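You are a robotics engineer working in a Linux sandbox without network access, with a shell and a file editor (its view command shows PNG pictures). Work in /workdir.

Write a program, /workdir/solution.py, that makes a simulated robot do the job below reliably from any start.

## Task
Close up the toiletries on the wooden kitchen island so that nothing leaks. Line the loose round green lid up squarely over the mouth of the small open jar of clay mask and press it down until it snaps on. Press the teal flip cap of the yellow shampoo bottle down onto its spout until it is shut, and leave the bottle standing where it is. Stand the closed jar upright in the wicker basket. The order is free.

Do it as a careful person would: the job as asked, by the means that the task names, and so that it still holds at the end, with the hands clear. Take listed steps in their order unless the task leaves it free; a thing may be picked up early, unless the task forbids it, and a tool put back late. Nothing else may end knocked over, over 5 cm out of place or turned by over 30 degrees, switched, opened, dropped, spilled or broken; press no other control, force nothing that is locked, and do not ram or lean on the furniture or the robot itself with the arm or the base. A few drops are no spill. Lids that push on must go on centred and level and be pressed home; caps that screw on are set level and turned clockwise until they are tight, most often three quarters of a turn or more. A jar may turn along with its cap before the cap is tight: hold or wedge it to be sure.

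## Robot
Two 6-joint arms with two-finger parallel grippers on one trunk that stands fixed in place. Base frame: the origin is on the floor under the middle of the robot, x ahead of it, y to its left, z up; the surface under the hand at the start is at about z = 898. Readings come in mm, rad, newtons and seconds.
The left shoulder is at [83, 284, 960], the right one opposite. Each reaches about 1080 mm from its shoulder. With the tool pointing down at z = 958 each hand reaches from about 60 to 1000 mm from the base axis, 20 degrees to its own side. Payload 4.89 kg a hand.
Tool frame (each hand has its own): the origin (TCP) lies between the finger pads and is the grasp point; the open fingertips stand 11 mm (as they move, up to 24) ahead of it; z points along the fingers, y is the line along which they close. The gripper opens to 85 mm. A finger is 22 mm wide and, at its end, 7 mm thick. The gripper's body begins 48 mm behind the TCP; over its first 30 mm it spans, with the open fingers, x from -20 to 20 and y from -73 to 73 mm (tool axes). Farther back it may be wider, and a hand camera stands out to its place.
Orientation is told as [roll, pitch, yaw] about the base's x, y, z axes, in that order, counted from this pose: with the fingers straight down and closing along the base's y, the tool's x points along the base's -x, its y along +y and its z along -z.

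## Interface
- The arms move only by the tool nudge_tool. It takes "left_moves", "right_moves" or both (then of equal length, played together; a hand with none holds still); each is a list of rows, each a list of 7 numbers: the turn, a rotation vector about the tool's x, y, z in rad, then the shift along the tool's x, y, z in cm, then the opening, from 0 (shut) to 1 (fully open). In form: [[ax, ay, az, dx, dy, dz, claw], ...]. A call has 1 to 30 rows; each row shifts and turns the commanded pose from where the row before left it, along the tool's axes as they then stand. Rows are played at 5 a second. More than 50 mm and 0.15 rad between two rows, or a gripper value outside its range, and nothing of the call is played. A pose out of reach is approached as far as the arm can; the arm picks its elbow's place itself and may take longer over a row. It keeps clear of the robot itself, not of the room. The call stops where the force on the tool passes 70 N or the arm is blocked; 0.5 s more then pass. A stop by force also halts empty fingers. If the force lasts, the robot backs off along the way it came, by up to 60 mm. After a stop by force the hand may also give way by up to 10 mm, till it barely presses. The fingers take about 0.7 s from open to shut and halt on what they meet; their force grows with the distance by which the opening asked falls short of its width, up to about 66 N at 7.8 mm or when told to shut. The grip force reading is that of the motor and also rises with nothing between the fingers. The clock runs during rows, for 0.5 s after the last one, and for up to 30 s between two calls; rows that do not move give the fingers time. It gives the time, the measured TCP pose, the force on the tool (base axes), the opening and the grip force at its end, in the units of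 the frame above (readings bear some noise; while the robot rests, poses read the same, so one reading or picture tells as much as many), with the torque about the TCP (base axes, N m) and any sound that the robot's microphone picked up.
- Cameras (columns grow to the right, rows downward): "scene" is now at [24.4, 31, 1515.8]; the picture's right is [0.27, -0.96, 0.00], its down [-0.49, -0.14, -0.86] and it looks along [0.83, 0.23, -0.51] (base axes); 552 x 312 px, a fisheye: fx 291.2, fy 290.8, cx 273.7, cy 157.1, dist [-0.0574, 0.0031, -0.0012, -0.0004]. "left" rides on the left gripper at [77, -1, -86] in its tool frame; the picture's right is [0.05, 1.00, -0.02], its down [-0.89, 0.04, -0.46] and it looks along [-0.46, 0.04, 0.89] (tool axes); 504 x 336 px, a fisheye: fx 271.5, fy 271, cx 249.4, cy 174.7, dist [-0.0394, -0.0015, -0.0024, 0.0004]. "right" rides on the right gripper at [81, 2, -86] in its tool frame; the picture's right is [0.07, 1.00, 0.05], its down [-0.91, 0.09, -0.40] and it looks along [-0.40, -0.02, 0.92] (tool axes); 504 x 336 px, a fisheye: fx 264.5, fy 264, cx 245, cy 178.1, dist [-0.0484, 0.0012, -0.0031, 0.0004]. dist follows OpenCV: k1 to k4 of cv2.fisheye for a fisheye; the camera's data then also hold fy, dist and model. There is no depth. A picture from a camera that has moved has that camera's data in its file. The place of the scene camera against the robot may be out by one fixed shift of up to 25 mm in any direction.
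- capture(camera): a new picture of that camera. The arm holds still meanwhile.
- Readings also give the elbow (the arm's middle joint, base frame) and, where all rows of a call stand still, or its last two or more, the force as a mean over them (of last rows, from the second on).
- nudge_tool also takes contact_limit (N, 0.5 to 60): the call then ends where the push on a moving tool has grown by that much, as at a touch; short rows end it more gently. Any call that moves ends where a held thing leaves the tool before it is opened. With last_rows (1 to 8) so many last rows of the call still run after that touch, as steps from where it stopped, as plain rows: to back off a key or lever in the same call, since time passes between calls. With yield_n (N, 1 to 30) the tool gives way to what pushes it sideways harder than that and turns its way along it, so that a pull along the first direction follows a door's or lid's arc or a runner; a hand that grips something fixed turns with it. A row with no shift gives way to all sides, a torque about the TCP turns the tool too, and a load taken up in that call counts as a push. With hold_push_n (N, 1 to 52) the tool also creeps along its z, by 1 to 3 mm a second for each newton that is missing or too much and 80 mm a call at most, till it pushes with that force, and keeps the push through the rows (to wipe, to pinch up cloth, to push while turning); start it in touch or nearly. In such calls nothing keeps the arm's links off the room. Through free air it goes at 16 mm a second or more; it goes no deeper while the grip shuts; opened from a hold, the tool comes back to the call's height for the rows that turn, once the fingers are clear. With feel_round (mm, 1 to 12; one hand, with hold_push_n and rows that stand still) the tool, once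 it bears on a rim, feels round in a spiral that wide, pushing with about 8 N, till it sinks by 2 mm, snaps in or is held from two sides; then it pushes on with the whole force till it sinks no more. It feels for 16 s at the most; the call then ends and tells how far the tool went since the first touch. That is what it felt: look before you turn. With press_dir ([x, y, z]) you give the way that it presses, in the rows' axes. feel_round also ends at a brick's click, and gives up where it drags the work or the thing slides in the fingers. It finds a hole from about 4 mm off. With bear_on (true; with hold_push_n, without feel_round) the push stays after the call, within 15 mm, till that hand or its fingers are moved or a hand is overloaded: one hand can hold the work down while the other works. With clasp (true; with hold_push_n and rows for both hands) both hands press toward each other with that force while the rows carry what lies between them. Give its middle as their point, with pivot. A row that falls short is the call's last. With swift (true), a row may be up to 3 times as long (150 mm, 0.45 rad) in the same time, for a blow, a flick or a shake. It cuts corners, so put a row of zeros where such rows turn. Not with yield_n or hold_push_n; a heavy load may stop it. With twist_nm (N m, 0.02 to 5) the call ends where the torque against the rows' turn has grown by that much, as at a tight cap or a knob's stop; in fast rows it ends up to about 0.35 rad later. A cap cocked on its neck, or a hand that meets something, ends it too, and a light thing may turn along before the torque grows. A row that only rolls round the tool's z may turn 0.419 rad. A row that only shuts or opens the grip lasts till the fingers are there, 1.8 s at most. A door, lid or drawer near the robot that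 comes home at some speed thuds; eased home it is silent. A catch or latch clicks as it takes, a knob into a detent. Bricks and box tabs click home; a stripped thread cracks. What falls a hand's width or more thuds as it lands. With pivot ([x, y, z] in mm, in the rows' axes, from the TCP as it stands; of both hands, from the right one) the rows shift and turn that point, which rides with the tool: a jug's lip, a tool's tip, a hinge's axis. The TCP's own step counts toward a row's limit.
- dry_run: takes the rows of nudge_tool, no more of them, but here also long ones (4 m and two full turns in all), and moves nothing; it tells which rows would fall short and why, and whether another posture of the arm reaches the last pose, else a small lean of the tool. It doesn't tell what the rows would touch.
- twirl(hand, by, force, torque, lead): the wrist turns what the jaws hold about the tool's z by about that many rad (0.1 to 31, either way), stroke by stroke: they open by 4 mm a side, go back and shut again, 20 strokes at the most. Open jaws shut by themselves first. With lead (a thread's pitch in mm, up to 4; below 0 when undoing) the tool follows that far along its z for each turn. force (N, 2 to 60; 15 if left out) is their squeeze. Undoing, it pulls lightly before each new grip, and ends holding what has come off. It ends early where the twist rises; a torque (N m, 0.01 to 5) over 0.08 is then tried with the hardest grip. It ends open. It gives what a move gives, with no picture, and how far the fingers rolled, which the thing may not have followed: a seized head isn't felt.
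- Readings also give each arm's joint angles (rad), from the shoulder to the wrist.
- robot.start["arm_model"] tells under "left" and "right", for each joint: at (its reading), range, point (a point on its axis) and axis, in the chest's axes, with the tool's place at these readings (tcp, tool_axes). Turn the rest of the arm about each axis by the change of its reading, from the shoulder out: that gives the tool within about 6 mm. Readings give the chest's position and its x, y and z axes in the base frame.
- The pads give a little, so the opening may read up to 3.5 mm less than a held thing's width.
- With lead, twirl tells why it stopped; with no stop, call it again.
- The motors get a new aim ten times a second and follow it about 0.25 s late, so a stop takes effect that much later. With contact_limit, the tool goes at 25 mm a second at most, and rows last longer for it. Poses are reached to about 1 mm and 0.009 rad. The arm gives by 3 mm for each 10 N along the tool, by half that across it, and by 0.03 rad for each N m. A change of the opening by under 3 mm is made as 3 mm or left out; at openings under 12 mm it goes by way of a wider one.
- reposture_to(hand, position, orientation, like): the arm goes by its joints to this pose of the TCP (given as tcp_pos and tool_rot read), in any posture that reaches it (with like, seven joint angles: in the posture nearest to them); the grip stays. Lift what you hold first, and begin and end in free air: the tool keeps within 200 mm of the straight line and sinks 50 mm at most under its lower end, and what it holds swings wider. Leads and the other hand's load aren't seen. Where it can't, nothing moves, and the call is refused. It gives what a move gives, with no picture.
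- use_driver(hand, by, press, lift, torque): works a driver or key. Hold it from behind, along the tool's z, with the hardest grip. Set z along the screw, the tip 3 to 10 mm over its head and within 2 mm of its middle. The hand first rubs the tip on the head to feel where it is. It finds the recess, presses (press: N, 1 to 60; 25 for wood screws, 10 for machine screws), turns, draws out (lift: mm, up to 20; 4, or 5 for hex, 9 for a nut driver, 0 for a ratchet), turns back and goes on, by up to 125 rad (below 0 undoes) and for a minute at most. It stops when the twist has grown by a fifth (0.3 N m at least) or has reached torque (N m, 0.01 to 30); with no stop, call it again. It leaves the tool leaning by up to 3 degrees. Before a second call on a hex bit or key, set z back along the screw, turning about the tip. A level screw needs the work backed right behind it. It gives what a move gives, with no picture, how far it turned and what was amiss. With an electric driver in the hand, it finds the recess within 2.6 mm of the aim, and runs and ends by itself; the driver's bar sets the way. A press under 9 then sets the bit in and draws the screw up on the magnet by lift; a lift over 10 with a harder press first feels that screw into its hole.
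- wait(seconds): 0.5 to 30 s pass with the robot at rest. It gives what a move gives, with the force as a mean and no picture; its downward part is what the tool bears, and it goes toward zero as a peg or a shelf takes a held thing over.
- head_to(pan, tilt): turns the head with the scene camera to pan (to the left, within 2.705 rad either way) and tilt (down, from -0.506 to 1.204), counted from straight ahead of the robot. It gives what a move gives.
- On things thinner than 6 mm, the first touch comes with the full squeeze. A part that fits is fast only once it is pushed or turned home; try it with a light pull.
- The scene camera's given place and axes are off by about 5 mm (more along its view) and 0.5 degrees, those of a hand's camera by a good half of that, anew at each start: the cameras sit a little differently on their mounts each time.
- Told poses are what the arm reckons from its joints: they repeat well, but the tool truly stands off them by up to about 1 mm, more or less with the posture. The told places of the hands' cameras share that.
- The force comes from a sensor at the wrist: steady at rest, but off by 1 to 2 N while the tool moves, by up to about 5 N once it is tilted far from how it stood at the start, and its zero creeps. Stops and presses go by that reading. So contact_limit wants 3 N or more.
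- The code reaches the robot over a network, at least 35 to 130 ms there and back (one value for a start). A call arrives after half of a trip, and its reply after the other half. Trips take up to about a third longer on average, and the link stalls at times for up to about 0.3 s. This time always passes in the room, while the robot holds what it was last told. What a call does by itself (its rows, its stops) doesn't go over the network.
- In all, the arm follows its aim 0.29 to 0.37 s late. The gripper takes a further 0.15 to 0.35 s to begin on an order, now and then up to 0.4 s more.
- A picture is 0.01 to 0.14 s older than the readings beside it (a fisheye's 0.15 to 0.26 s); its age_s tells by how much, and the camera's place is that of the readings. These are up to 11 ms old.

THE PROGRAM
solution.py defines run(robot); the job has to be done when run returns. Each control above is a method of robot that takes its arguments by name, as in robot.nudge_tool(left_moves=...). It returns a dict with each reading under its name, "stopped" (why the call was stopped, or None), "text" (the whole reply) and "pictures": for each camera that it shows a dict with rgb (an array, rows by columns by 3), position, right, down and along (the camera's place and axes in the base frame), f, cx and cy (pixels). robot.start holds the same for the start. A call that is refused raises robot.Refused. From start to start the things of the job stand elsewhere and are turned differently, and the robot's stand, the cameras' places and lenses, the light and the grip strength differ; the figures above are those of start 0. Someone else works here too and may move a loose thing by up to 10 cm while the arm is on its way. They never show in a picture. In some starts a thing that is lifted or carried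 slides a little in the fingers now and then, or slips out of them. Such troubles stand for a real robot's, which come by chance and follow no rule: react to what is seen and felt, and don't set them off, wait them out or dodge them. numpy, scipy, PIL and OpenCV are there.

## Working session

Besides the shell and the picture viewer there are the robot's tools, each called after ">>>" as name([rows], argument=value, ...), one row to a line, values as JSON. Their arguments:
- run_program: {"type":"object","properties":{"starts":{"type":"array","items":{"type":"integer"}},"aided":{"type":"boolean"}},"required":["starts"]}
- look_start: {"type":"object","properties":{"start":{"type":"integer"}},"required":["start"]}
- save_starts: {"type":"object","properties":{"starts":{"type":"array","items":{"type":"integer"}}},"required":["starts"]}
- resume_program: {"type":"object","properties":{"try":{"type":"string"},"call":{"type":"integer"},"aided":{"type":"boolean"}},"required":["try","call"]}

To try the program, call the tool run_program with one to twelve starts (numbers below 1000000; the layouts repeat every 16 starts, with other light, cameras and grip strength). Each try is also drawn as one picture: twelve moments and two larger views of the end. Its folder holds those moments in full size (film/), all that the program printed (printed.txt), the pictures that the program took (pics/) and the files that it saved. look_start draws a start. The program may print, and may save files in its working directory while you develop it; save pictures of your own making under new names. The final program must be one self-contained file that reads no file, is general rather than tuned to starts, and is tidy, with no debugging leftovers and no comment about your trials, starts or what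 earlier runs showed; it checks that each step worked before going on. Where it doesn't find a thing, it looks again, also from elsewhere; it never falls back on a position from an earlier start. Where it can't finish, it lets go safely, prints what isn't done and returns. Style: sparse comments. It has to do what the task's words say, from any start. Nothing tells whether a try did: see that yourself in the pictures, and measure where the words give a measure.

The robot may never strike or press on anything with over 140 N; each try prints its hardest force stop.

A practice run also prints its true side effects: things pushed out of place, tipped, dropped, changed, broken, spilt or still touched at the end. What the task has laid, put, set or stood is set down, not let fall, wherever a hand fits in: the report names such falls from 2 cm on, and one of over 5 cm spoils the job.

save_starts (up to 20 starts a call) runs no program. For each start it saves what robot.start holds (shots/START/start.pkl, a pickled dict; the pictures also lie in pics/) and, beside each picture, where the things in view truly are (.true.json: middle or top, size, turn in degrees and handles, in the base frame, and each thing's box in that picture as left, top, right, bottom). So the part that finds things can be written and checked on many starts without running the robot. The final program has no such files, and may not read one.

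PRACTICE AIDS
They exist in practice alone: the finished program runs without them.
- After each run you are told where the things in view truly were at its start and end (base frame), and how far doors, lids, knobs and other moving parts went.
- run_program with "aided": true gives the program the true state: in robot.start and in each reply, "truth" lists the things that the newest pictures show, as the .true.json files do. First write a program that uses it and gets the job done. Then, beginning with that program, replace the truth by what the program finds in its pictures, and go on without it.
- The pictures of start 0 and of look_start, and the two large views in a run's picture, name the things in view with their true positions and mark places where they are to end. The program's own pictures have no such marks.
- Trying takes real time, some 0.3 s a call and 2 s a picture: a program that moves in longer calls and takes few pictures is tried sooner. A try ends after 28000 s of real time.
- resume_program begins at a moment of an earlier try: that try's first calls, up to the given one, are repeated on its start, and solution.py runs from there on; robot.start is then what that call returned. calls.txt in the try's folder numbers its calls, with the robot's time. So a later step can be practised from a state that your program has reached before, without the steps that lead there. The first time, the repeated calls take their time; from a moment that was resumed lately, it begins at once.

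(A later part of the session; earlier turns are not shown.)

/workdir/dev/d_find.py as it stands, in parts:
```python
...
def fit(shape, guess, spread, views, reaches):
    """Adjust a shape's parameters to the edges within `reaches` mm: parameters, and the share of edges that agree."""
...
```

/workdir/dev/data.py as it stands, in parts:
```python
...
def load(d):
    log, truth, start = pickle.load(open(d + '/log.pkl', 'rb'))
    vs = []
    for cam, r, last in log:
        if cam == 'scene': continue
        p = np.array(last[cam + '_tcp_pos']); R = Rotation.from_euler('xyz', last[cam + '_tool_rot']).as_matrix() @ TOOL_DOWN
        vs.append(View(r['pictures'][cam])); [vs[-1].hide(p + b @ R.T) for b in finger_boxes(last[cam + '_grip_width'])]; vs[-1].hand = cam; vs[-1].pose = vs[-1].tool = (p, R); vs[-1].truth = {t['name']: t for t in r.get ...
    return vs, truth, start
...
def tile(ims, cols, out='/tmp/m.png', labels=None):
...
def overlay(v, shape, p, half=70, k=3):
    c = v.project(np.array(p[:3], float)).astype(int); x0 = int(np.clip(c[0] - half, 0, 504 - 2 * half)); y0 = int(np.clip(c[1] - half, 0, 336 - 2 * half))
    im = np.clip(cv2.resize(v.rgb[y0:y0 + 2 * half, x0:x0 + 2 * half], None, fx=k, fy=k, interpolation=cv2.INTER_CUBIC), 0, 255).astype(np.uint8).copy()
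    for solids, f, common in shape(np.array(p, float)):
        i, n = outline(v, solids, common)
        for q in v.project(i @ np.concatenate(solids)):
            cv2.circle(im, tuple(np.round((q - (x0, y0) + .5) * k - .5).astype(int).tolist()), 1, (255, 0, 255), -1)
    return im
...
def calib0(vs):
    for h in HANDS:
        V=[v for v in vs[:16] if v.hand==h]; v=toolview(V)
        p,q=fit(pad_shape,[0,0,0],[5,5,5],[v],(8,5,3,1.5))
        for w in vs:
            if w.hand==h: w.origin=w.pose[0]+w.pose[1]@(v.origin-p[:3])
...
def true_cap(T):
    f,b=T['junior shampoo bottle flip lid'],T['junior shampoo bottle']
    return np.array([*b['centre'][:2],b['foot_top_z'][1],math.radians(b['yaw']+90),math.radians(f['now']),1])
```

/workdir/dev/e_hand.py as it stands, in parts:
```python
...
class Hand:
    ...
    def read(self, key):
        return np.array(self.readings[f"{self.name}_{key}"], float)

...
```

```bash
cd /workdir && cat dev/b_view.py dev/d_find.py
```

```text
# ---------------------------------------------------------------- pictures

def finger_boxes(width):
    """Corners, in the tool frame, of boxes that enclose the fingers and the palm."""
    half, tip = width / 2, fingertip(width)
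    boxes = [list(itertools.product((-20, 20), (-40, 40), (-52, -70)))]
    for side in (-1, 1):
        joint = list(itertools.product((-19, 19), (side * (half + 6), side * (half + 27)), (tip - 38,)))
        boxes.append(list(itertools.product((-12, 12), (side * (half - 1), side * (half + 9)), (tip + 1, tip - 38)))
                     + [(0.7 * x, y, z) for x, y, z in joint])
        boxes.append(joint + list(itertools.product((-19, 19), (side * 8, side * 72), (-72,))))
    return [np.array(box, float) for box in boxes]


class View:
    """A fisheye picture with its camera's place."""

    def __init__(self, picture):
        self.rgb = np.asarray(picture["rgb"], np.float32)
        self.origin = np.array(picture["position"], float)
        self.axes = np.array([picture["right"], picture["down"], picture["along"]], float).T
        self.focal = np.array([picture["f"], picture.get("fy", picture["f"])])
        self.middle = np.array([picture["cx"], picture["cy"]])
        self.dist = np.array(picture["dist"], float)
        self.tool = None
        self.smooth = cv2.GaussianBlur(self.rgb, (0, 0), 0.9)
        rows, columns = np.indices(self.rgb.shape[:2])
        outer = np.hypot(columns - self.middle[0], rows - self.middle[1]) > 0.47 * self.rgb.shape[1]
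        dark = (outer & (self.smooth.max(-1) < 10)).astype(np.float32)
        self.clear = 1 - cv2.dilate(dark, np.ones((7, 7), np.uint8))

    def hide(self, corners):
        """Rule out what lies behind this convex solid."""
        hull = cv2.convexHull(self.project(np.linspace(corners[:, None], corners, 5)).reshape(-1, 2).astype(np.int32))
        cv2.fillConvexPoly(self.clear, hull, 0)
        cv2.polylines(self.clear, [hull], True, 0, 6)

    def _bend(self, angle):
        k, square = self.dist, angle * angle
        return 1 + square * (k[0] + square * (k[1] + square * (k[2] + square * k[3])))

    def project(self, points):
        local = (points - self.origin) @ self.axes
        radius = np.maximum(np.hypot(local[..., 0], local[..., 1]), 1e-6)
        angle = np.minimum(np.arctan2(radius, local[..., 2]), 1.5)
        return local[..., :2] * (angle * self._bend(angle) / radius)[..., None] * self.focal + self.middle

    def rays(self, pixels):
        plane = (pixels - self.middle) / self.focal
        angle = bent = np.maximum(np.linalg.norm(plane, axis=-1, keepdims=True), 1e-9)
        for _ in range(6):
            angle = bent / self._bend(angle)
        return np.concatenate([plane / bent * np.sin(angle), np.cos(angle)], -1) @ self.axes.T

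    def on_level(self, pixels, z):
        rays = self.rays(pixels)
        return self.origin + rays * ((z - self.origin[2]) / np.minimum(rays[..., 2:], -1e-3))

    def sample(self, image, points):
        """The image's values at these places, and which of the places show."""
        pixels = self.project(points)
        return read_pixels(image, pixels), read_pixels(self.clear, pixels) > 0.99


def read_pixels(image, pixels):
    flat = pixels.reshape(-1, 2).astype(np.float32)
    padded = np.zeros((-(-len(flat) // 1024) * 1024, 2), np.float32)
    padded[:len(flat)] = flat
    values = cv2.remap(image, padded.reshape(-1, 1024, 2), None, cv2.INTER_LINEAR)
    return values.reshape((-1,) + image.shape[2:])[:len(flat)].reshape(pixels.shape[:-1] + image.shape[2:])


# ---------------------------------------------------------------- finding and measuring the things

def greenness(rgb):
    return (rgb[..., 1] - np.maximum(rgb[..., 0], rgb[..., 2])) / (rgb[..., 1] + 20)


def tealness(rgb):
    red, green, blue = np.moveaxis(rgb, -1, 0)
    return (np.minimum(green, blue) - red - np.maximum(blue - green, 0)) / (green + 25)


def sector_means(image, step, inner, outer):
    """For every cell, the image's means over the eight sectors of a ring round it."""
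    x, y = np.indices([2 * math.ceil(outer / step) + 1] * 2) * step - math.ceil(outer / step) * step
    ring = (np.hypot(x, y) >= inner) & (np.hypot(x, y) <= outer)
    kernels = [ring & (np.cos(np.arctan2(y, x) - k * math.pi / 4) > 0.9) for k in range(8)]
    return np.array([cv2.filter2D(image, -1, (kernel / kernel.sum()).astype(np.float32)) for kernel in kernels])


def lid_likeness(green, step):
    label, ring, outside = (sector_means(green, step, *band) for band in ((4, 17), (26, 33), (43, 50)))
    return (ring - np.maximum(label, outside)).min(0)


def jar_likeness(green, step):
    middle, clay, outside = (sector_means(green, step, *band) for band in ((3, 12), (12, 22), (41, 48)))
    tint = clay.mean(0)
    contrast = np.sort(np.minimum(clay, middle) - outside, axis=0)[1]
    return (contrast - abs(tint - middle.mean(0)) - np.ptp(clay, axis=0) / 2
            - 2 * np.maximum(tint - 0.2, 0) - 2 * np.maximum(-tint, 0))


def likely_places(views, likeness, middle, reach):
    """Places at the height of `middle` that look like the thing in all the views: (likeness, place), best first."""
    step = 3.0
    grid = level_grid(middle - reach - 50, middle + reach + 50, step, middle[2])
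    scores = []
    for view in views:
        green, shown = view.sample(greenness(view.smooth), grid)
        green[~shown] = np.median(green[shown]) if shown.any() else 0
        scores.append(likeness(green, step) * (flat_distance(grid, middle) < reach))
    score = np.min(scores, axis=0)
    peaks = (score == ndimage.maximum_filter(score, 21)) & (score > 0.02)
    return [(score[peaks][i], grid[peaks][i].astype(float)) for i in np.argsort(-score[peaks])[:4]]


def outline(view, solids, common):
    """Points that bound convex solids in a view, or their `common` part: weights on the corners, outward normals."""
    pixels = [view.project(solid) for solid in solids]
    hulls = [cv2.convexHull(corners.astype(np.float32), returnPoints=False)[:, 0] for corners in pixels]
    every, first, weights, normals = np.eye(sum(map(len, solids))), 0, [], []
    for corners, hull in zip(pixels, hulls):
        following = np.roll(hull, -1)
        sides = corners[following] - corners[hull]
        ends = np.cumsum([0, *np.linalg.norm(sides, axis=1)])
        share, side = np.modf(np.interp((np.arange(48) + 0.5) / 48 * ends[-1], ends, np.arange(len(ends))))
        share, side = share[:, None], side.astype(int)
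        keep = np.ones(48, bool)
        for other, other_hull in zip(pixels, hulls):
            if other is not corners:
                inside = np.array([cv2.pointPolygonTest(other[other_hull].astype(np.float32), tuple(point), True)
                                   for point in corners[hull[side]] + share * sides[side]])
                keep &= inside >= 0 if common else inside < -3
        weights.append(((1 - share) * every[first + hull[side]] + share * every[first + following[side]])[keep])
        normals.append(unit(sides[side[keep]] @ [[0, -1], [1, 0]]))
        first += len(corners)
    return np.concatenate(weights), np.concatenate(normals)


def nearest_edges(view, feature, pixels, normals, reach):
    """How far along each normal the feature falls most steeply, how steeply, and whether that place shows."""
    offsets = np.arange(-reach - 1.5, reach + 1.6, 0.25)
    lines = pixels[:, None] + offsets[:, None] * normals[:, None]
    values = ndimage.gaussian_filter1d(feature(read_pixels(view.smooth, lines)), 2, axis=1)
    clear = read_pixels(view.clear, lines) > 0.99
    falls = (values[:, :-12] - values[:, 12:]) * clear[:, :-12] * clear[:, 12:]
    best = np.argmax(falls * (1 - 0.3 * (offsets[6:-6] / reach) ** 4), axis=1)
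    steepness = falls[np.arange(len(best)), best] * (best > 0) * (best < falls.shape[1] - 1)
    return offsets[6:-6][best], steepness, clear[:, len(offsets) // 2]


def fit(shape, guess, spread, views, reaches):
    """Adjust a shape's parameters to the edges within `reaches` mm: parameters, and the share of edges that agree."""
    guess, spread, steps = np.array(guess, float), np.array(spread, float), np.zeros(len(guess))
    for reach in reaches:
        edges, shown = [], 0
        for part, (solids, feature, common) in enumerate(shape(guess + steps * spread)):
            for view in views:
                weights, normals = outline(view, solids, common)
                if not len(weights):
                    continue
                pixels = view.project(weights @ np.concatenate(solids))
                scale = view.focal[0] / np.linalg.norm(solids[0][0] - view.origin)
                offsets, steepness, clear = nearest_edges(view, feature, pixels, normals, max(2, round(reach * scale)))
                found = steepness > 5
                shown += (clear | found).sum()
                edges.append((part, view, weights[found], normals[found], ((pixels * normals).sum(1) + offsets)[found]))

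        def misses(trial):
            parts = [np.concatenate(solids) for solids, _, _ in shape(guess + trial * spread)]
            return np.concatenate([(view.project(weights @ parts[part]) * normals).sum(1) - seen
                                   for part, view, weights, normals, seen in edges] + [[]])

        def residuals(trial):
            miss = misses(trial)
            return np.concatenate([miss / (1 + (2 * miss / reach) ** 2) ** 0.35, trial])

        steps = optimize.least_squares(residuals, steps, max_nfev=12).x
    return guess + steps * spread, (abs(misses(steps)) < 1.2).sum() / max(shown, 20 * len(views))


def pad_shape(shift):
    """The dark pads of the open fingers, in the tool frame."""
    return [([np.array(list(itertools.product((-10.5, 10.5), (side * 42.6, side * 44.5), (10, -26.65)))) + shift],
             lambda rgb: -rgb[..., 0], False) for side in (-1, 1)]


def lid_shape(p):
    """Parameters: the middle of the top, its slopes along x and y, and a scale."""
    axes = p[5] * turn([p[4], -p[3], 0])
    top, skirt, label = (p[:3] + circle(-UP * depth, radius, 96) @ axes.T
                         for depth, radius in ((0, LID_RADIUS), (LID_HEIGHT, LID_RADIUS - 0.7), (0, LABEL_RADIUS)))
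    return [([np.concatenate([top, skirt])], lambda rgb: rgb @ (-1.5, 1, 0), False),
            ([label], lambda rgb: rgb @ (1.5, -1, 0), False)]


def jar_shape(p):
    """Parameters: the middle of the mouth, the depth of the clay, and a scale."""
    rim, foot, mouth, clay = (p[:3] + p[4] * circle(-UP * depth, JAR_RADIUS - less, 96)
                              for depth, less in ((0, 0), (JAR_HEIGHT - 3.4, 1.5), (0, 1.5), (p[3], 2.3)))
    return [([np.concatenate([rim, foot])], lambda rgb: rgb @ (-0.5, 0, 1), False),
            ([mouth, clay], lambda rgb: rgb @ (-1, 1.6, -1), True)]


def swing(cap, points, angle):
    """Where points of the shut flap, given from the deck's middle, lie when it is open by that angle."""
    hinge = heading(cap[3]) * HINGE_BACK + UP * HINGE_HEIGHT
    return cap[:3] + cap[5] * (hinge + (points - hinge) @ turn(heading(cap[3] + math.pi / 2) * angle).T)


def cap_shape(p):
    """Parameters: the middle of the deck, the way to the hinge, how far the flap is open, and a scale."""
    collar = np.concatenate([circle(UP * z, CAP_RADIUS, 48) for z in (0, -15)])
    flap = np.concatenate([circle(UP * z, CAP_RADIUS, 48) for z in (HINGE_HEIGHT, FLAP_TOP)])
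    return [([p[:3] + p[5] * collar, swing(p, flap, p[4])], lambda rgb: 120 * tealness(rgb), False)]


def measure_lid(views, top, scale=1.0, freedom=0.001, tilt=0.001):
    """The lid's parameters, if it shows about there; `freedom` is that of the scale."""
    lid, agreed = fit(lid_shape, [*top, 0, 0, scale], [15, 15, 15, tilt, tilt, freedom], views, (9.0, 6.0, 3.0, 1.5))
    return lid if agreed > 0.7 and abs(lid[2] - top[2]) < 25 else None


def measure_jar(views, mouth, scale=1.0, freedom=0.001):
    jar, agreed = fit(jar_shape, [*mouth, CLAY_DEPTH, scale], [15, 15, 4, 1, freedom], views, (7.0, 4.0, 2.0, 1.5))
    return jar if agreed > 0.6 and abs(jar[2] - mouth[2]) < 25 else None


def measure_cap(views, guess):
    cap, agreed = fit(cap_shape, guess, [10, 10, 3, 0.2, 0.4, 0.001], views, (7.0, 4.0, 2.0))
    return cap if agreed > 0.6 else None


def measure_flap(views, cap):
    """Measure a cap whose place is known, however far its flap is open."""
    cap, agreed = max((fit(cap_shape, [*cap[:4], angle, cap[5]], [10, 10, 0.5, 0.01, 0.4, 0.001], views, (7.0, 4.0, 2.0))
                       for angle in np.arange(0.1, 2.7, 0.35)), key=lambda result: result[1])
    cap[4] = np.clip(cap[4], 0, 2.62)
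    return cap if agreed > 0.5 else None


def find_lid(views, about, reach):
    for likeness, place in likely_places(views, lid_likeness, about, reach):
        lid = measure_lid(views, place)
        if lid is not None:
            return likeness, lid
    return 0, None


def find_jar(views, about, reach):
    for likeness, place in likely_places(views, jar_likeness, about - UP * CLAY_DEPTH / 2, reach):
        jar = measure_jar(views, at_height(place, about[2]))
        if jar is not None:
            return likeness, jar
    return 0, None


def find_cap(views, about, reach):
    """Try the turns and openings of the cap against the teal patch near that place, then measure the best."""
    patches = []
    for view in views:
        near = np.zeros(view.clear.shape, np.uint8)
        ring = np.concatenate([circle(about + UP * z, reach + 60, 24) for z in (-25, 55)])
        cv2.fillConvexPoly(near, cv2.convexHull(view.project(ring).astype(np.int32)), 1)
        patches.append(largest_blob(ndimage.binary_closing(tealness(view.smooth) * near > TEAL, iterations=3)))
    if min(patch.sum() for patch in patches) < 60:
        return 0, None

    def drawn(view, cap):
        mask = np.zeros(view.clear.shape, np.uint8)
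        for solid in cap_shape(cap)[0][0]:
            cv2.fillConvexPoly(mask, cv2.convexHull(view.project(solid).round().astype(np.int32)), 1)
        return mask > 0

    def middle(mask):
        moments = cv2.moments(mask.astype(np.uint8))
        return views[0].on_level(np.array([moments["m10"], moments["m01"]]) / max(moments["m00"], 1), about[2])

    seen, trials = middle(patches[0]), []
    for way, angle in itertools.product(np.arange(24) * math.pi / 12, (0, 0.7, 1.3, 1.7, 2.0, 2.3, 2.6)):
        cap = np.array([*seen, way, angle, 1.0])
        cap[:3] += seen - middle(drawn(views[0], cap))
        masks = [drawn(view, cap) for view in views]
        trials.append((np.mean([(a & b).sum() / (a | b).sum() for a, b in zip(masks, patches)]), cap))
    overlap, cap = max(trials, key=lambda trial: trial[0])
    cap = measure_cap(views, cap) if overlap > 0.5 else None
    return (0, None) if cap is None else (overlap, cap)


def teal_places(pairs, level):
    """Teal things at about the cap's height, the likeliest first."""
    points = np.concatenate([pair.points[tealness(pair.colours) > TEAL] for pair in pairs])
    points, places = points[abs(points[:, 2] - level - DECK_HEIGHT - 10) < 45][::5], []
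    while len(points) > 10 and len(places) < 3:
        near = flat_distance(points[::1 + len(points) // 300, None], points) < 45
        place = np.median(points[near[near.sum(1).argmax()]], axis=0)
        places.append(at_height(place, level + DECK_HEIGHT))
        points = points[flat_distance(points, place) > 80]
    return places


def find_basket(terrain):
    """For each cell of the map, how far it lies inside the basket's walls; None without such walls."""
    tall = (terrain.heights > 70).astype(np.float32)
    x, y = (np.indices((65, 65)) - 32) * terrain.CELL

    def inset(x, y, yaw, scale):
        cos, sin = math.cos(yaw), math.sin(yaw)
        return np.minimum(scale * BASKET[0] / 2 - abs(x * cos + y * sin), scale * BASKET[1] / 2 - abs(y * cos - x * sin))

    trials = []
    for shape in itertools.product(np.arange(60) * math.pi / 60, (0.92, 0.96, 1.0, 1.04, 1.08)):
        depth = inset(x, y, *shape)
        walls, floor = abs(depth) < 6, depth > 30
        score = cv2.filter2D(tall, -1, walls / walls.sum() - floor / floor.sum(), borderType=cv2.BORDER_CONSTANT)
        trials.append((score.max(), score.argmax(), shape))
    score, cell, shape = max(trials)
    x, y, _ = np.moveaxis(terrain.grid - terrain.grid.reshape(-1, 3)[cell], -1, 0)
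    return inset(x, y, *shape) if score > 0.5 else None
```

```bash
cd /workdir && cat dev/tr.sh dev/dbg.py dev/data.py dev/build.sh dev/caponly.py; sh dev/tr.sh 017_start21 | tail -70
```

```text
#!/bin/sh
# usage: tr.sh run_dir
sed -E "s/\"(left|right) joints allow a turn about the tool's z of\": \[[^]]*\],? ?//; s/'stopped in row[^}]*\}/}/; s/\{\}//; s/np\.float64//g; s/array//g; s/contact_limit/lim/; s/ cpu 0\.[0-9]//" /workdir/runs/$1/trace.txt


import pickle as _pk, time as _time, traceback as _tb
np.set_printoptions(precision=1, suppress=True, linewidth=200)
_L = open('trace.txt', 'w')
def _p(*a): print(*a, file=_L, flush=True)
_N = {'lid': 'lid', 'jar': 'clay mask jar', 'bot': 'junior shampoo bottle', 'flap': 'junior shampoo bottle flip lid'}
class Rec:
    def __init__(s, robot):
        s._r = robot; s.start = robot.start; s.Refused = robot.Refused; s.log = []; s.last = dict(robot.start); s.truth = {}; s._note(robot.start); s.n = 0
    def _note(s, r):
        for x in r.get('truth') or []: s.truth[x['name']] = x
    def __getattr__(s, name):
        def call(**kw):
            r = getattr(s._r, name)(**kw); s._note(r); s.n += 1
            if 'left_tcp_pos' in r: s.last = r
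            if name == 'capture':
                s.log.append((kw['camera'], r, s.last)); T = {x['name']: x for x in r.get('truth') or []}
                _p(s.n, 'pic', len(s.log) - 2, *[f"{k}{T[n]['centre']} t{T[n].get('tilt', T[n].get('now'))}" for k, n in _N.items() if n in T])
            if name == 'nudge_tool':
                h = 'left' if 'left_moves' in kw else 'right'
                _p(s.n, f"t{r['clock']:.0f}", h[0], len(kw[h + '_moves']), {k: v for k, v in kw.items() if 'moves' not in k} or '', np.array(r[h + '_tcp_pos']), 'F', np.array(r[h + '_force']), 'w', r[h + '_grip_width'], {k: v for k, v in r.items() if k not in s.start and k not in ('stopped', 'text') and 'mean' not in k and 'joints allow' not in k and 'stopped in' not in k} or '', (r['stopped'] or '').replace('the force on the tool changed by as much as was asked', 'touch').split('; the commanded')[0])
            return r
        return call
def _wrap(cls, name, show=lambda s, r: r):
    f = getattr(cls, name)
    def g(s, *a, **k):
        t = _time.process_time()
        try: r = f(s, *a, **k)
        except Trouble as e: _p('  !!', name, e); raise
        _p('  >>', name, show(s, r), f'cpu {_time.process_time() - t:.1f}'); return r
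    setattr(cls, name, g)
_cap = lambda s, r: None if r is None else (r[:3], np.degrees(r[3:5]), round(r[5], 3))
_wrap(Job, 'take_stock', lambda s, r: (round(s.level, 1), s.tops, s.teal))
_wrap(Job, 'sight', lambda s, r: (r if r is None else round(float(r), 1), s.tops, {k: round(float(v), 3) for k, v in s.scales.items()}))
_wrap(Job, 'look', lambda s, r: s.hold and (s.hold.top, np.degrees(s.hold.up), r.tool[0] + r.tool[1] @ s.hold.top))
_wrap(Job, 'best_hold', lambda s, r: r and (r.hand.name, r.name, r.lean))
_wrap(Job, 'view_cap', _cap); _wrap(Job, 'recheck_cap', _cap)
_wrap(Planner, 'begin', lambda s, r: (r[0].name, r[1][:, 2] * 10, r[1][:, 0] * 10))
for _n in ('survey', 'shut_cap', 'close_jar', 'put_lid_on', 'press_lid', 'stow_jar', 'take', 'set_down', 'back_off', 'seek'): _wrap(Job, _n)
_run = run
def run(robot):
    robot = Rec(robot)
    try: _run(robot)
    finally: _pk.dump((robot.log, robot.truth, robot.start), open('log.pkl', 'wb'))
import pickle, glob, json, os, sys, time
for f in sorted(glob.glob('/workdir/dev/[a-z]_*.py')): exec(compile(open(f).read(), f, 'exec'))
def load(d):
    log, truth, start = pickle.load(open(d + '/log.pkl', 'rb'))
    vs = []
    for cam, r, last in log:
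        if cam == 'scene': continue
        p = np.array(last[cam + '_tcp_pos']); R = Rotation.from_euler('xyz', last[cam + '_tool_rot']).as_matrix() @ TOOL_DOWN
        vs.append(View(r['pictures'][cam])); [vs[-1].hide(p + b @ R.T) for b in finger_boxes(last[cam + '_grip_width'])]; vs[-1].hand = cam; vs[-1].pose = vs[-1].tool = (p, R); vs[-1].truth = {t['name']: t for t in r.get('truth') or []}
    return vs, truth, start
RUNS = sorted(glob.glob('/workdir/runs/00[56]_start*'), key=lambda d: int(d.split('start')[1]))
def tile(ims, cols, out='/tmp/m.png', labels=None):
    ims = [np.clip(i, 0, 255).astype(np.uint8) for i in ims]
    ims = [np.dstack([i] * 3) if i.ndim == 2 else i for i in ims]
    h = max(i.shape[0] for i in ims); w = max(i.shape[1] for i in ims)
    M = np.zeros((h * (-(-len(ims) // cols)), w * cols, 3), np.uint8)
    for j, i in enumerate(ims):
        i = np.ascontiguousarray(i)
        if labels: cv2.putText(i, str(labels[j]), (3, 14), 0, 0.5, (255, 0, 255), 1)
        M[h * (j // cols):h * (j // cols) + i.shape[0], w * (j % cols):w * (j % cols) + i.shape[1]] = i
    cv2.imwrite(out, M[..., ::-1])
RUNS2 = sorted([d for d in glob.glob('/workdir/runs/007_start*') if os.path.exists(d + '/log.pkl')], key=lambda d: int(d.split('start')[1]))
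def heat(h, lo=-20, hi=300):
    im = cv2.applyColorMap(np.clip((np.nan_to_num(h) - lo) / (hi - lo) * 255, 0, 255).astype(np.uint8), cv2.COLORMAP_TURBO)[..., ::-1].copy()
    im[np.isnan(h)] = 0
    return im
def runs(*ids): return sorted([d for i in ids for d in glob.glob(f'/workdir/runs/{i:03d}_start*') if os.path.exists(d + '/log.pkl')], key=lambda d: int(d.split('start')[1]))
def drawmap(ter, T=None, k=3):
    im = cv2.resize(heat(ter.heights), None, fx=k, fy=k, interpolation=cv2.INTER_NEAREST)
    def px(p): return (((np.asarray(p)[..., :2] - ter.LOW) / ter.CELL + .5) * k)[..., ::-1].astype(np.int32)
    for n, t in (T or {}).items():
        if 'size' in t and 'centre' in t:
            a = math.radians(t['yaw']); c = np.array(t['centre'])
            if t['size'][0] == t['size'][1]: P = circle(c, t['size'][0] / 2, 20)
            else: P = np.array([c + heading(a) * i * t['size'][0] / 2 + heading(a + math.pi / 2) * j * t['size'][1] / 2 for i, j in ((1, 1), (1, -1), (-1, -1), (-1, 1))])
            cv2.polylines(im, [px(P).copy()], True, (255, 255, 255), 1)
    return im[::-1, ::-1][:, 25 * k:-15 * k]
def overlay(v, shape, p, half=70, k=3):
    c = v.project(np.array(p[:3], float)).astype(int); x0 = int(np.clip(c[0] - half, 0, 504 - 2 * half)); y0 = int(np.clip(c[1] - half, 0, 336 - 2 * half))
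    im = np.clip(cv2.resize(v.rgb[y0:y0 + 2 * half, x0:x0 + 2 * half], None, fx=k, fy=k, interpolation=cv2.INTER_CUBIC), 0, 255).astype(np.uint8).copy()
    for solids, f, common in shape(np.array(p, float)):
        i, n = outline(v, solids, common)
        for q in v.project(i @ np.concatenate(solids)):
            cv2.circle(im, tuple(np.round((q - (x0, y0) + .5) * k - .5).astype(int).tolist()), 1, (255, 0, 255), -1)
    return im
np.set_printoptions(precision=2, suppress=True, linewidth=200)

import copy
def toolview(V):
    v = copy.copy(V[0]); p, R = v.pose
    v.origin = np.mean([(w.origin - w.pose[0]) @ w.pose[1] for w in V], 0); v.axes = np.mean([w.pose[1].T @ w.axes for w in V], 0)
    v.rgb = np.mean([w.rgb for w in V], 0); v.smooth = np.mean([w.smooth for w in V], 0); v.clear = np.ones_like(v.clear)
    return v
def calib0(vs):
    for h in HANDS:
        V=[v for v in vs[:16] if v.hand==h]; v=toolview(V)
        p,q=fit(pad_shape,[0,0,0],[5,5,5],[v],(8,5,3,1.5))
        for w in vs:
            if w.hand==h: w.origin=w.pose[0]+w.pose[1]@(v.origin-p[:3])
class _R:
    Refused=Exception
def offline(d):
    f='/tmp/job_'+d.split('/')[-1]+'.pkl'
    vs,T,st=load(d); calib0(vs); r=_R(); r.start=st; job=Job(r)
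    if os.path.exists(f): job.level,job.basket,job.teal,tops,job.planner.terrain=pickle.load(open(f,'rb')); job.tops.update(tops)
    else:
        job.take_stock([Stereo(a,b,ROUGH_LEVEL) for a,b in zip(vs[:16:2],vs[1:16:2])])
        pickle.dump((job.level,job.basket,job.teal,dict(job.tops),job.planner.terrain),open(f,'wb'))
    T0={}
    for v in vs[15::-1]: T0.update(v.truth)
    return job,vs,T0
def true_cap(T):
    f,b=T['junior shampoo bottle flip lid'],T['junior shampoo bottle']
    return np.array([*b['centre'][:2],b['foot_top_z'][1],math.radians(b['yaw']+90),math.radians(f['now']),1])
cd /workdir; if [ "$1" = final ]; then cat dev/[a-z]_*.py > solution.py; else cat dev/[a-z]_*.py dev/dbg.py "$@" > solution.py; fi; python3 -m py_compile solution.py && wc -l solution.py
Job.undone = lambda s, f=Job.undone: [x for x in f(s) if 'cap' in x[0] and s.surveys < 2]
94 pic 26 lid[558.0, -60.0, 902.0] t0 jar[710.0, 116.0, 921.0] t0 bot[882.0, 32.0, 994.0] t0 flap[902.0, 50.0, 1113.0] t96.6
  >> recheck_cap (([ 882.3,   32.2, 1090.7]), ([42.3, 94.8]), (1.0))
95 t150 l 11 {'lim': 8} [ 879.9   42.3 1157.9] F [ 1.1  2.9 -2.4] w 85.1  
97 pic 27 lid[558.0, -60.0, 902.0] t0 jar[710.0, 116.0, 921.0] t0 bot[882.0, 32.0, 994.0] t0 flap[902.0, 50.0, 1113.0] t96.6
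  >> recheck_cap (([ 881.9,   32.1, 1090.8]), ([42.1, 95.6]), (1.0))
98 t155 l 16 {'lim': 8} [ 881.6   43.8 1102.4] F [ 1.3  3.1 -3. ] w 85.1  
100 pic 28 lid[558.0, -60.0, 902.0] t0 jar[710.0, 116.0, 921.0] t0 bot[882.0, 32.0, 994.0] t0 flap[902.0, 50.0, 1113.0] t96.6
  >> recheck_cap (([ 882. ,   31.9, 1091. ]), ([42. , 95.6]), (1.0))
101 t158 l 1  [ 881.6   43.8 1102.5] F [ 1.4  2.8 -3.1] w 58.2  
102 t161 l 14 {'lim': 8} [ 866.    40.9 1111.5] F [ 0.9  3.6 -3.6] w 58.2  
103 t164 l 9 {'lim': 6} [ 848.4   24.8 1100.1] F [ 1.4  2.9 -2.9] w 58.2  
104 t165 l 1  [ 848.5   24.8 1100. ] F [ 1.5  2.9 -3. ] w 85.1  
105 t168 l 11  [ 837.5   14.6 1170.4] F [ 0.8  3.6 -3.7] w 85.1  
107 pic 29 lid[558.0, -60.0, 902.0] t0 jar[710.0, 116.0, 921.0] t0 bot[882.0, 32.0, 994.0] t0 flap[884.0, 33.0, 1102.0] t15.4
  >> recheck_cap (([ 882.1,   32.4, 1090.6]), ([41.7, 14.5]), (1.0))
108 t172 l 10  [ 888.4   43.9 1200.6] F [ 0.8  1.1 -1.5] w 85.1  
  >> begin ('left', ([ 3.8, -4.2, -8.3]), ([ 5.5, -6.2,  5.6]))
110 pic 30 jar[710.0, 116.0, 921.0] t0 bot[882.0, 32.0, 994.0] t0 flap[884.0, 33.0, 1102.0] t15.4
  >> recheck_cap (([ 883. ,   32.7, 1090.7]), ([41.7, 11.5]), (1.0))
111 t176 l 1  [ 888.6   44.2 1200.5] F [ 0.5  0.9 -1.4] w 0.0  
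112 t178 l 9 {'lim': 6} [ 889.5   44.8 1162.5] F [ 0.8  1.1 -0.7] w 0.0  
113 t182 l 18 {'lim': 6} [ 878.4   34.  1130.6] F [ 0.9  0.7 -1. ] w 0.0  
114 t185 l 17 {'lim': 12.0} [ 878.    33.7 1130. ] F [0.6 0.9 0.3] w 0.0  stopped in row 10 (left hand): touch
115 t189 l 27 {'lim': 22.7} [ 877.1   34.  1129.9] F [1.2 0.3 2.4] w 0.0  stopped in row 18 (left hand): touch
116 t193 l 29 {'lim': 32.6} [ 877.2   34.3 1129.6] F [0.9 1.7 3.3] w 0.0  stopped in row 19 (left hand): touch
117 t198 l 29 {'lim': 43.7} [ 876.3   34.2 1127.3] F [0.6 2.  2.9] w 0.0 {'heard': 'click'} stopped in row 22 (left hand): touch
118 t200 l 5  [ 877.4   34.6 1198.2] F [ 0.7  1.7 -1.6] w 0.0  
119 t202 l 1  [ 877.3   34.6 1198.7] F [ 0.7  1.3 -2. ] w 85.1  
121 pic 31 lid[558.0, -60.0, 902.0] t0 jar[710.0, 116.0, 921.0] t0 bot[882.0, 32.0, 994.0] t0 flap[882.0, 32.0, 1097.0] t-0.0
  !! recheck_cap the shampoo bottle is no longer where it was
  !! shut_cap the shampoo bottle is no longer where it was
122 t205 l 4  [ 877.4   33.6 1248.7] F [ 0.6  1.2 -2.1] w 85.1  
  >> back_off None
123 t211 l 25  [ 330.1  519.4 1341.6] F [ 0.1  0.4 -0.6] w 85.1  
124 t215 l 17  [ 414.8   30.1 1225.7] F [ 0.8  0.8 -0.8] w 85.1  
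126 pic 32 lid[558.0, -60.0, 902.0] t0 jar[710.0, 116.0, 921.0] t0 flap[882.0, 32.0, 1097.0] t-0.0
127 t217 l 2  [ 359.4   -0.8 1225.7] F [ 1.   0.6 -0.8] w 85.1  
129 pic 33 lid[558.0, -60.0, 902.0] t0 jar[710.0, 116.0, 921.0] t0 flap[882.0, 32.0, 1097.0] t-0.0
130 t221 l 7  [ 543.4  221.1 1225.8] F [ 0.7  0.9 -1.4] w 85.1  
132 pic 34 lid[558.0, -60.0, 902.0] t0 jar[710.0, 116.0, 921.0] t0 flap[882.0, 32.0, 1097.0] t-0.0
133 t223 l 2  [ 510.7  165.4 1225.7] F [ 1.   2.  -1.5] w 85.1  
135 pic 35 lid[558.0, -60.0, 902.0] t0 jar[710.0, 116.0, 921.0] t0 flap[882.0, 32.0, 1097.0] t-0.0
136 t226 l 6  [ 723.9  263.3 1226.1] F [ 0.4  1.1 -0.6] w 85.1  
138 pic 36 jar[710.0, 116.0, 921.0] t0 bot[882.0, 32.0, 994.0] t0 flap[882.0, 32.0, 1097.0] t-0.0
139 t229 l 2  [ 691.6  208.2 1226.2] F [ 1.   0.7 -1.5] w 85.1  
141 pic 37 lid[558.0, -60.0, 902.0] t0 jar[710.0, 116.0, 921.0] t0 bot[882.0, 32.0, 994.0] t0 flap[882.0, 32.0, 1097.0] t-0.0
142 t232 l 6  [ 710.1   49.7 1224.4] F [ 1.   1.6 -1.4] w 85.1  
144 pic 38 lid[558.0, -60.0, 902.0] t0 jar[710.0, 116.0, 921.0] t0 bot[882.0, 32.0, 994.0] t0 flap[882.0, 32.0, 1097.0] t-0.0
145 t234 l 2  [ 664.3    5.2 1223.7] F [ 0.9  1.3 -1.3] w 85.1  
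147 pic 39 lid[558.0, -60.0, 902.0] t0 jar[710.0, 116.0, 921.0] t0 bot[882.0, 32.0, 994.0] t0 flap[882.0, 32.0, 1097.0] t-0.0
148 t242 l 23  [ 330.4  519.8 1339.5] F [0.3 0.4 0. ] w 85.1  
149 t246 r 13  [ 471.1 -142.7 1228.8] F [ 0.4  0.4 -0.4] w 85.1  
151 pic 40 lid[558.0, -60.0, 902.0] t0 jar[710.0, 116.0, 921.0] t0 flap[882.0, 32.0, 1097.0] t-0.0
152 t249 r 2  [ 516.4 -186.9 1229.6] F [-0.5  0.7 -0.5] w 85.1  
154 pic 41 lid[558.0, -60.0, 902.0] t0 jar[710.0, 116.0, 921.0] t0 flap[882.0, 32.0, 1097.0] t-0.0
155 t252 r 4  [ 504.5 -318.7 1230.8] F [ 0.2  1.3 -0.4] w 85.1  
157 pic 42 lid[558.0, -60.0, 902.0] t0 jar[710.0, 116.0, 921.0] t0 flap[882.0, 32.0, 1097.0] t-0.0
158 t254 r 2  [ 520.7 -380.6 1230.9] F [-0.3  1.9 -0.6] w 85.1  
160 pic 43 jar[710.0, 116.0, 921.0] t0 flap[882.0, 32.0, 1097.0] t-0.0
161 t258 r 6  [ 714.9 -339.1 1229.4] F [-0.9  0.9 -0.7] w 85.1  
163 pic 44 jar[710.0, 116.0, 921.0] t0 flap[882.0, 32.0, 1097.0] t-0.0
164 t260 r 2  [ 731.8 -401.5 1229.8] F [0. 1. 0.] w 85.1  
166 pic 45 jar[710.0, 116.0, 921.0] t0 flap[882.0, 32.0, 1097.0] t-0.0
167 t264 r 7  [ 772.4 -144.2 1229.8] F [-0.6 -0.3 -0.5] w 85.1  
169 pic 46 lid[558.0, -60.0, 902.0] t0 jar[710.0, 116.0, 921.0] t0 bot[882.0, 32.0, 994.0] t0 flap[882.0, 32.0, 1097.0] t-0.0
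170 t266 r 2  [ 817.2 -189.8 1230.6] F [-0.3  0.8 -0.1] w 85.1  
172 pic 47 lid[558.0, -60.0, 902.0] t0 jar[710.0, 116.0, 921.0] t0 bot[882.0, 32.0, 994.0] t0 flap[882.0, 32.0, 1097.0] t-0.0
  >> take_stock (900.0, {'jar': ([709.8, 117.3, 949.5]), 'lid': ([558.9, -61.2, 905.8])}, [([ 880.8,   28.1, 1094.5])]) cpu 5.2
  >> survey None cpu 10.3
173 t278 r 19  [ 330.4 -520.6 1339.8] F [ 0.8 -0.1 -0.4] w 85.1  
```

```bash
cd /workdir && sh dev/tr.sh 017_start25 | grep -B14 -A2 '!!' | head -40; cat > /tmp/a.py <<'E'
exec(open('/workdir/dev/data.py').read())
ims=[]
for d,ks in (('017_start21',(29,30,31)),('017_start25',None)):
    vs,T,st=load('/workdir/runs/'+d); calib0(vs)
    if ks is None:
        ks=range(len(vs)-19,len(vs)-16)
    for k in ks:
        v=vs[k]; TT=dict(T); TT.update(v.truth); c=true_cap(TT)
        res=[fit(cap_shape,[*c[:4],a,c[5]],[10,10,.5,.01,.4,.001],[v],(7.,4.,2.)) for a in np.arange(.1,2.7,.35)]
        b=max(res,key=lambda r:r[1]); print(d,k,c,b)
        ims.append(overlay(v,cap_shape,c))
tile(ims,3)
E
python3 /tmp/a.py
```

```text
95 t156 l 8  [ 874.9   60.8 1210.7] F [0.8 0.8 1.9] w 85.1  
  >> begin ('left', ([ 3.9, -4.1, -8.3]), ([ 5.7, -5.9,  5.6]))
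97 pic 26 jar[685.0, 128.0, 932.0] t0 bot[869.0, 49.0, 1005.0] t0 flap[870.0, 50.0, 1112.0] t14.3
  >> recheck_cap (([ 869.6,   49.9, 1101.5]), ([44.1,  7.3]), (1.004))
98 t159 l 1  [ 874.7   60.8 1211. ] F [0.4 1.  2.1] w 0.0  
99 t161 l 9 {'lim': 6} [ 875.7   61.9 1174. ] F [-0.2  0.6  1.8] w 0.0  
100 t166 l 19 {'lim': 6} [ 864.1   52.3 1141. ] F [-0.1  0.6  2.4] w 0.0  
101 t169 l 17 {'lim': 12.0} [ 863.7   52.4 1140.8] F [ 0.2 -0.1  3.4] w 0.0  stopped in row 10 (left hand): touch
102 t173 l 27 {'lim': 23.0} [ 863.7   52.5 1140.6] F [ 0.2 -0.7  5.2] w 0.0  stopped in row 18 (left hand): touch
103 t177 l 30 {'lim': 33.199999999999996} [ 863.4   52.8 1140.6] F [-1.1 -0.3  6.9] w 0.0  stopped in row 20 (left hand): touch
104 t182 l 30 {'lim': 43.5} [ 861.9   52.7 1138.2] F [-1.3  0.9  6. ] w 0.0 {'heard': 'click'} stopped in row 23 (left hand): touch
105 t184 l 5  [ 862.9   52.9 1209.9] F [-0.2  1.1  1. ] w 0.0  
106 t186 l 1  [ 862.9   52.9 1209.9] F [-0.4  1.1  0.7] w 85.1  
108 pic 27 lid[559.0, -67.0, 912.0] t0 jar[685.0, 128.0, 932.0] t0 bot[869.0, 49.0, 1005.0] t0 flap[869.0, 48.0, 1107.0] t-0.0
  !! recheck_cap the shampoo bottle is no longer where it was
  !! shut_cap the shampoo bottle is no longer where it was
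109 t188 l 4  [ 862.9   53.  1259.1] F [0.6 0.2 1.3] w 85.1  
  >> back_off None
017_start21 29 [ 882.     32.   1091.      0.75    0.27    1.  ] (array([ 881.96,   32.41, 1090.88,    0.75,    0.25,    1.  ]), np.float64(1.0))
017_start21 30 [ 882.     32.   1091.      0.75    0.27    1.  ] (array([ 883.22,   32.86, 1090.97,    0.75,    0.18,    1.  ]), np.float64(1.0))
017_start21 31 [ 882.     32.   1091.      0.73   -0.      1.  ] (array([ 881.3 ,   31.28, 1090.98,    0.74,    1.25,    1.  ]), np.float64(0.5081967213114754))
017_start25 25 [ 869.     49.   1102.      0.79    0.25    1.  ] (array([ 869.  ,   49.16, 1101.81,    0.79,    0.09,    1.  ]), np.float64(0.9782608695652174))
017_start25 26 [ 869.     49.   1102.      0.79    0.25    1.  ] (array([ 870.27,   50.2 , 1101.97,    0.79,    0.08,    1.  ]), np.float64(1.0))
017_start25 27 [ 869.     49.   1102.      0.77   -0.      1.  ] (array([ 867.56,   47.95, 1102.03,    0.77,    1.24,    1.  ]), np.float64(0.3787878787878788))
```

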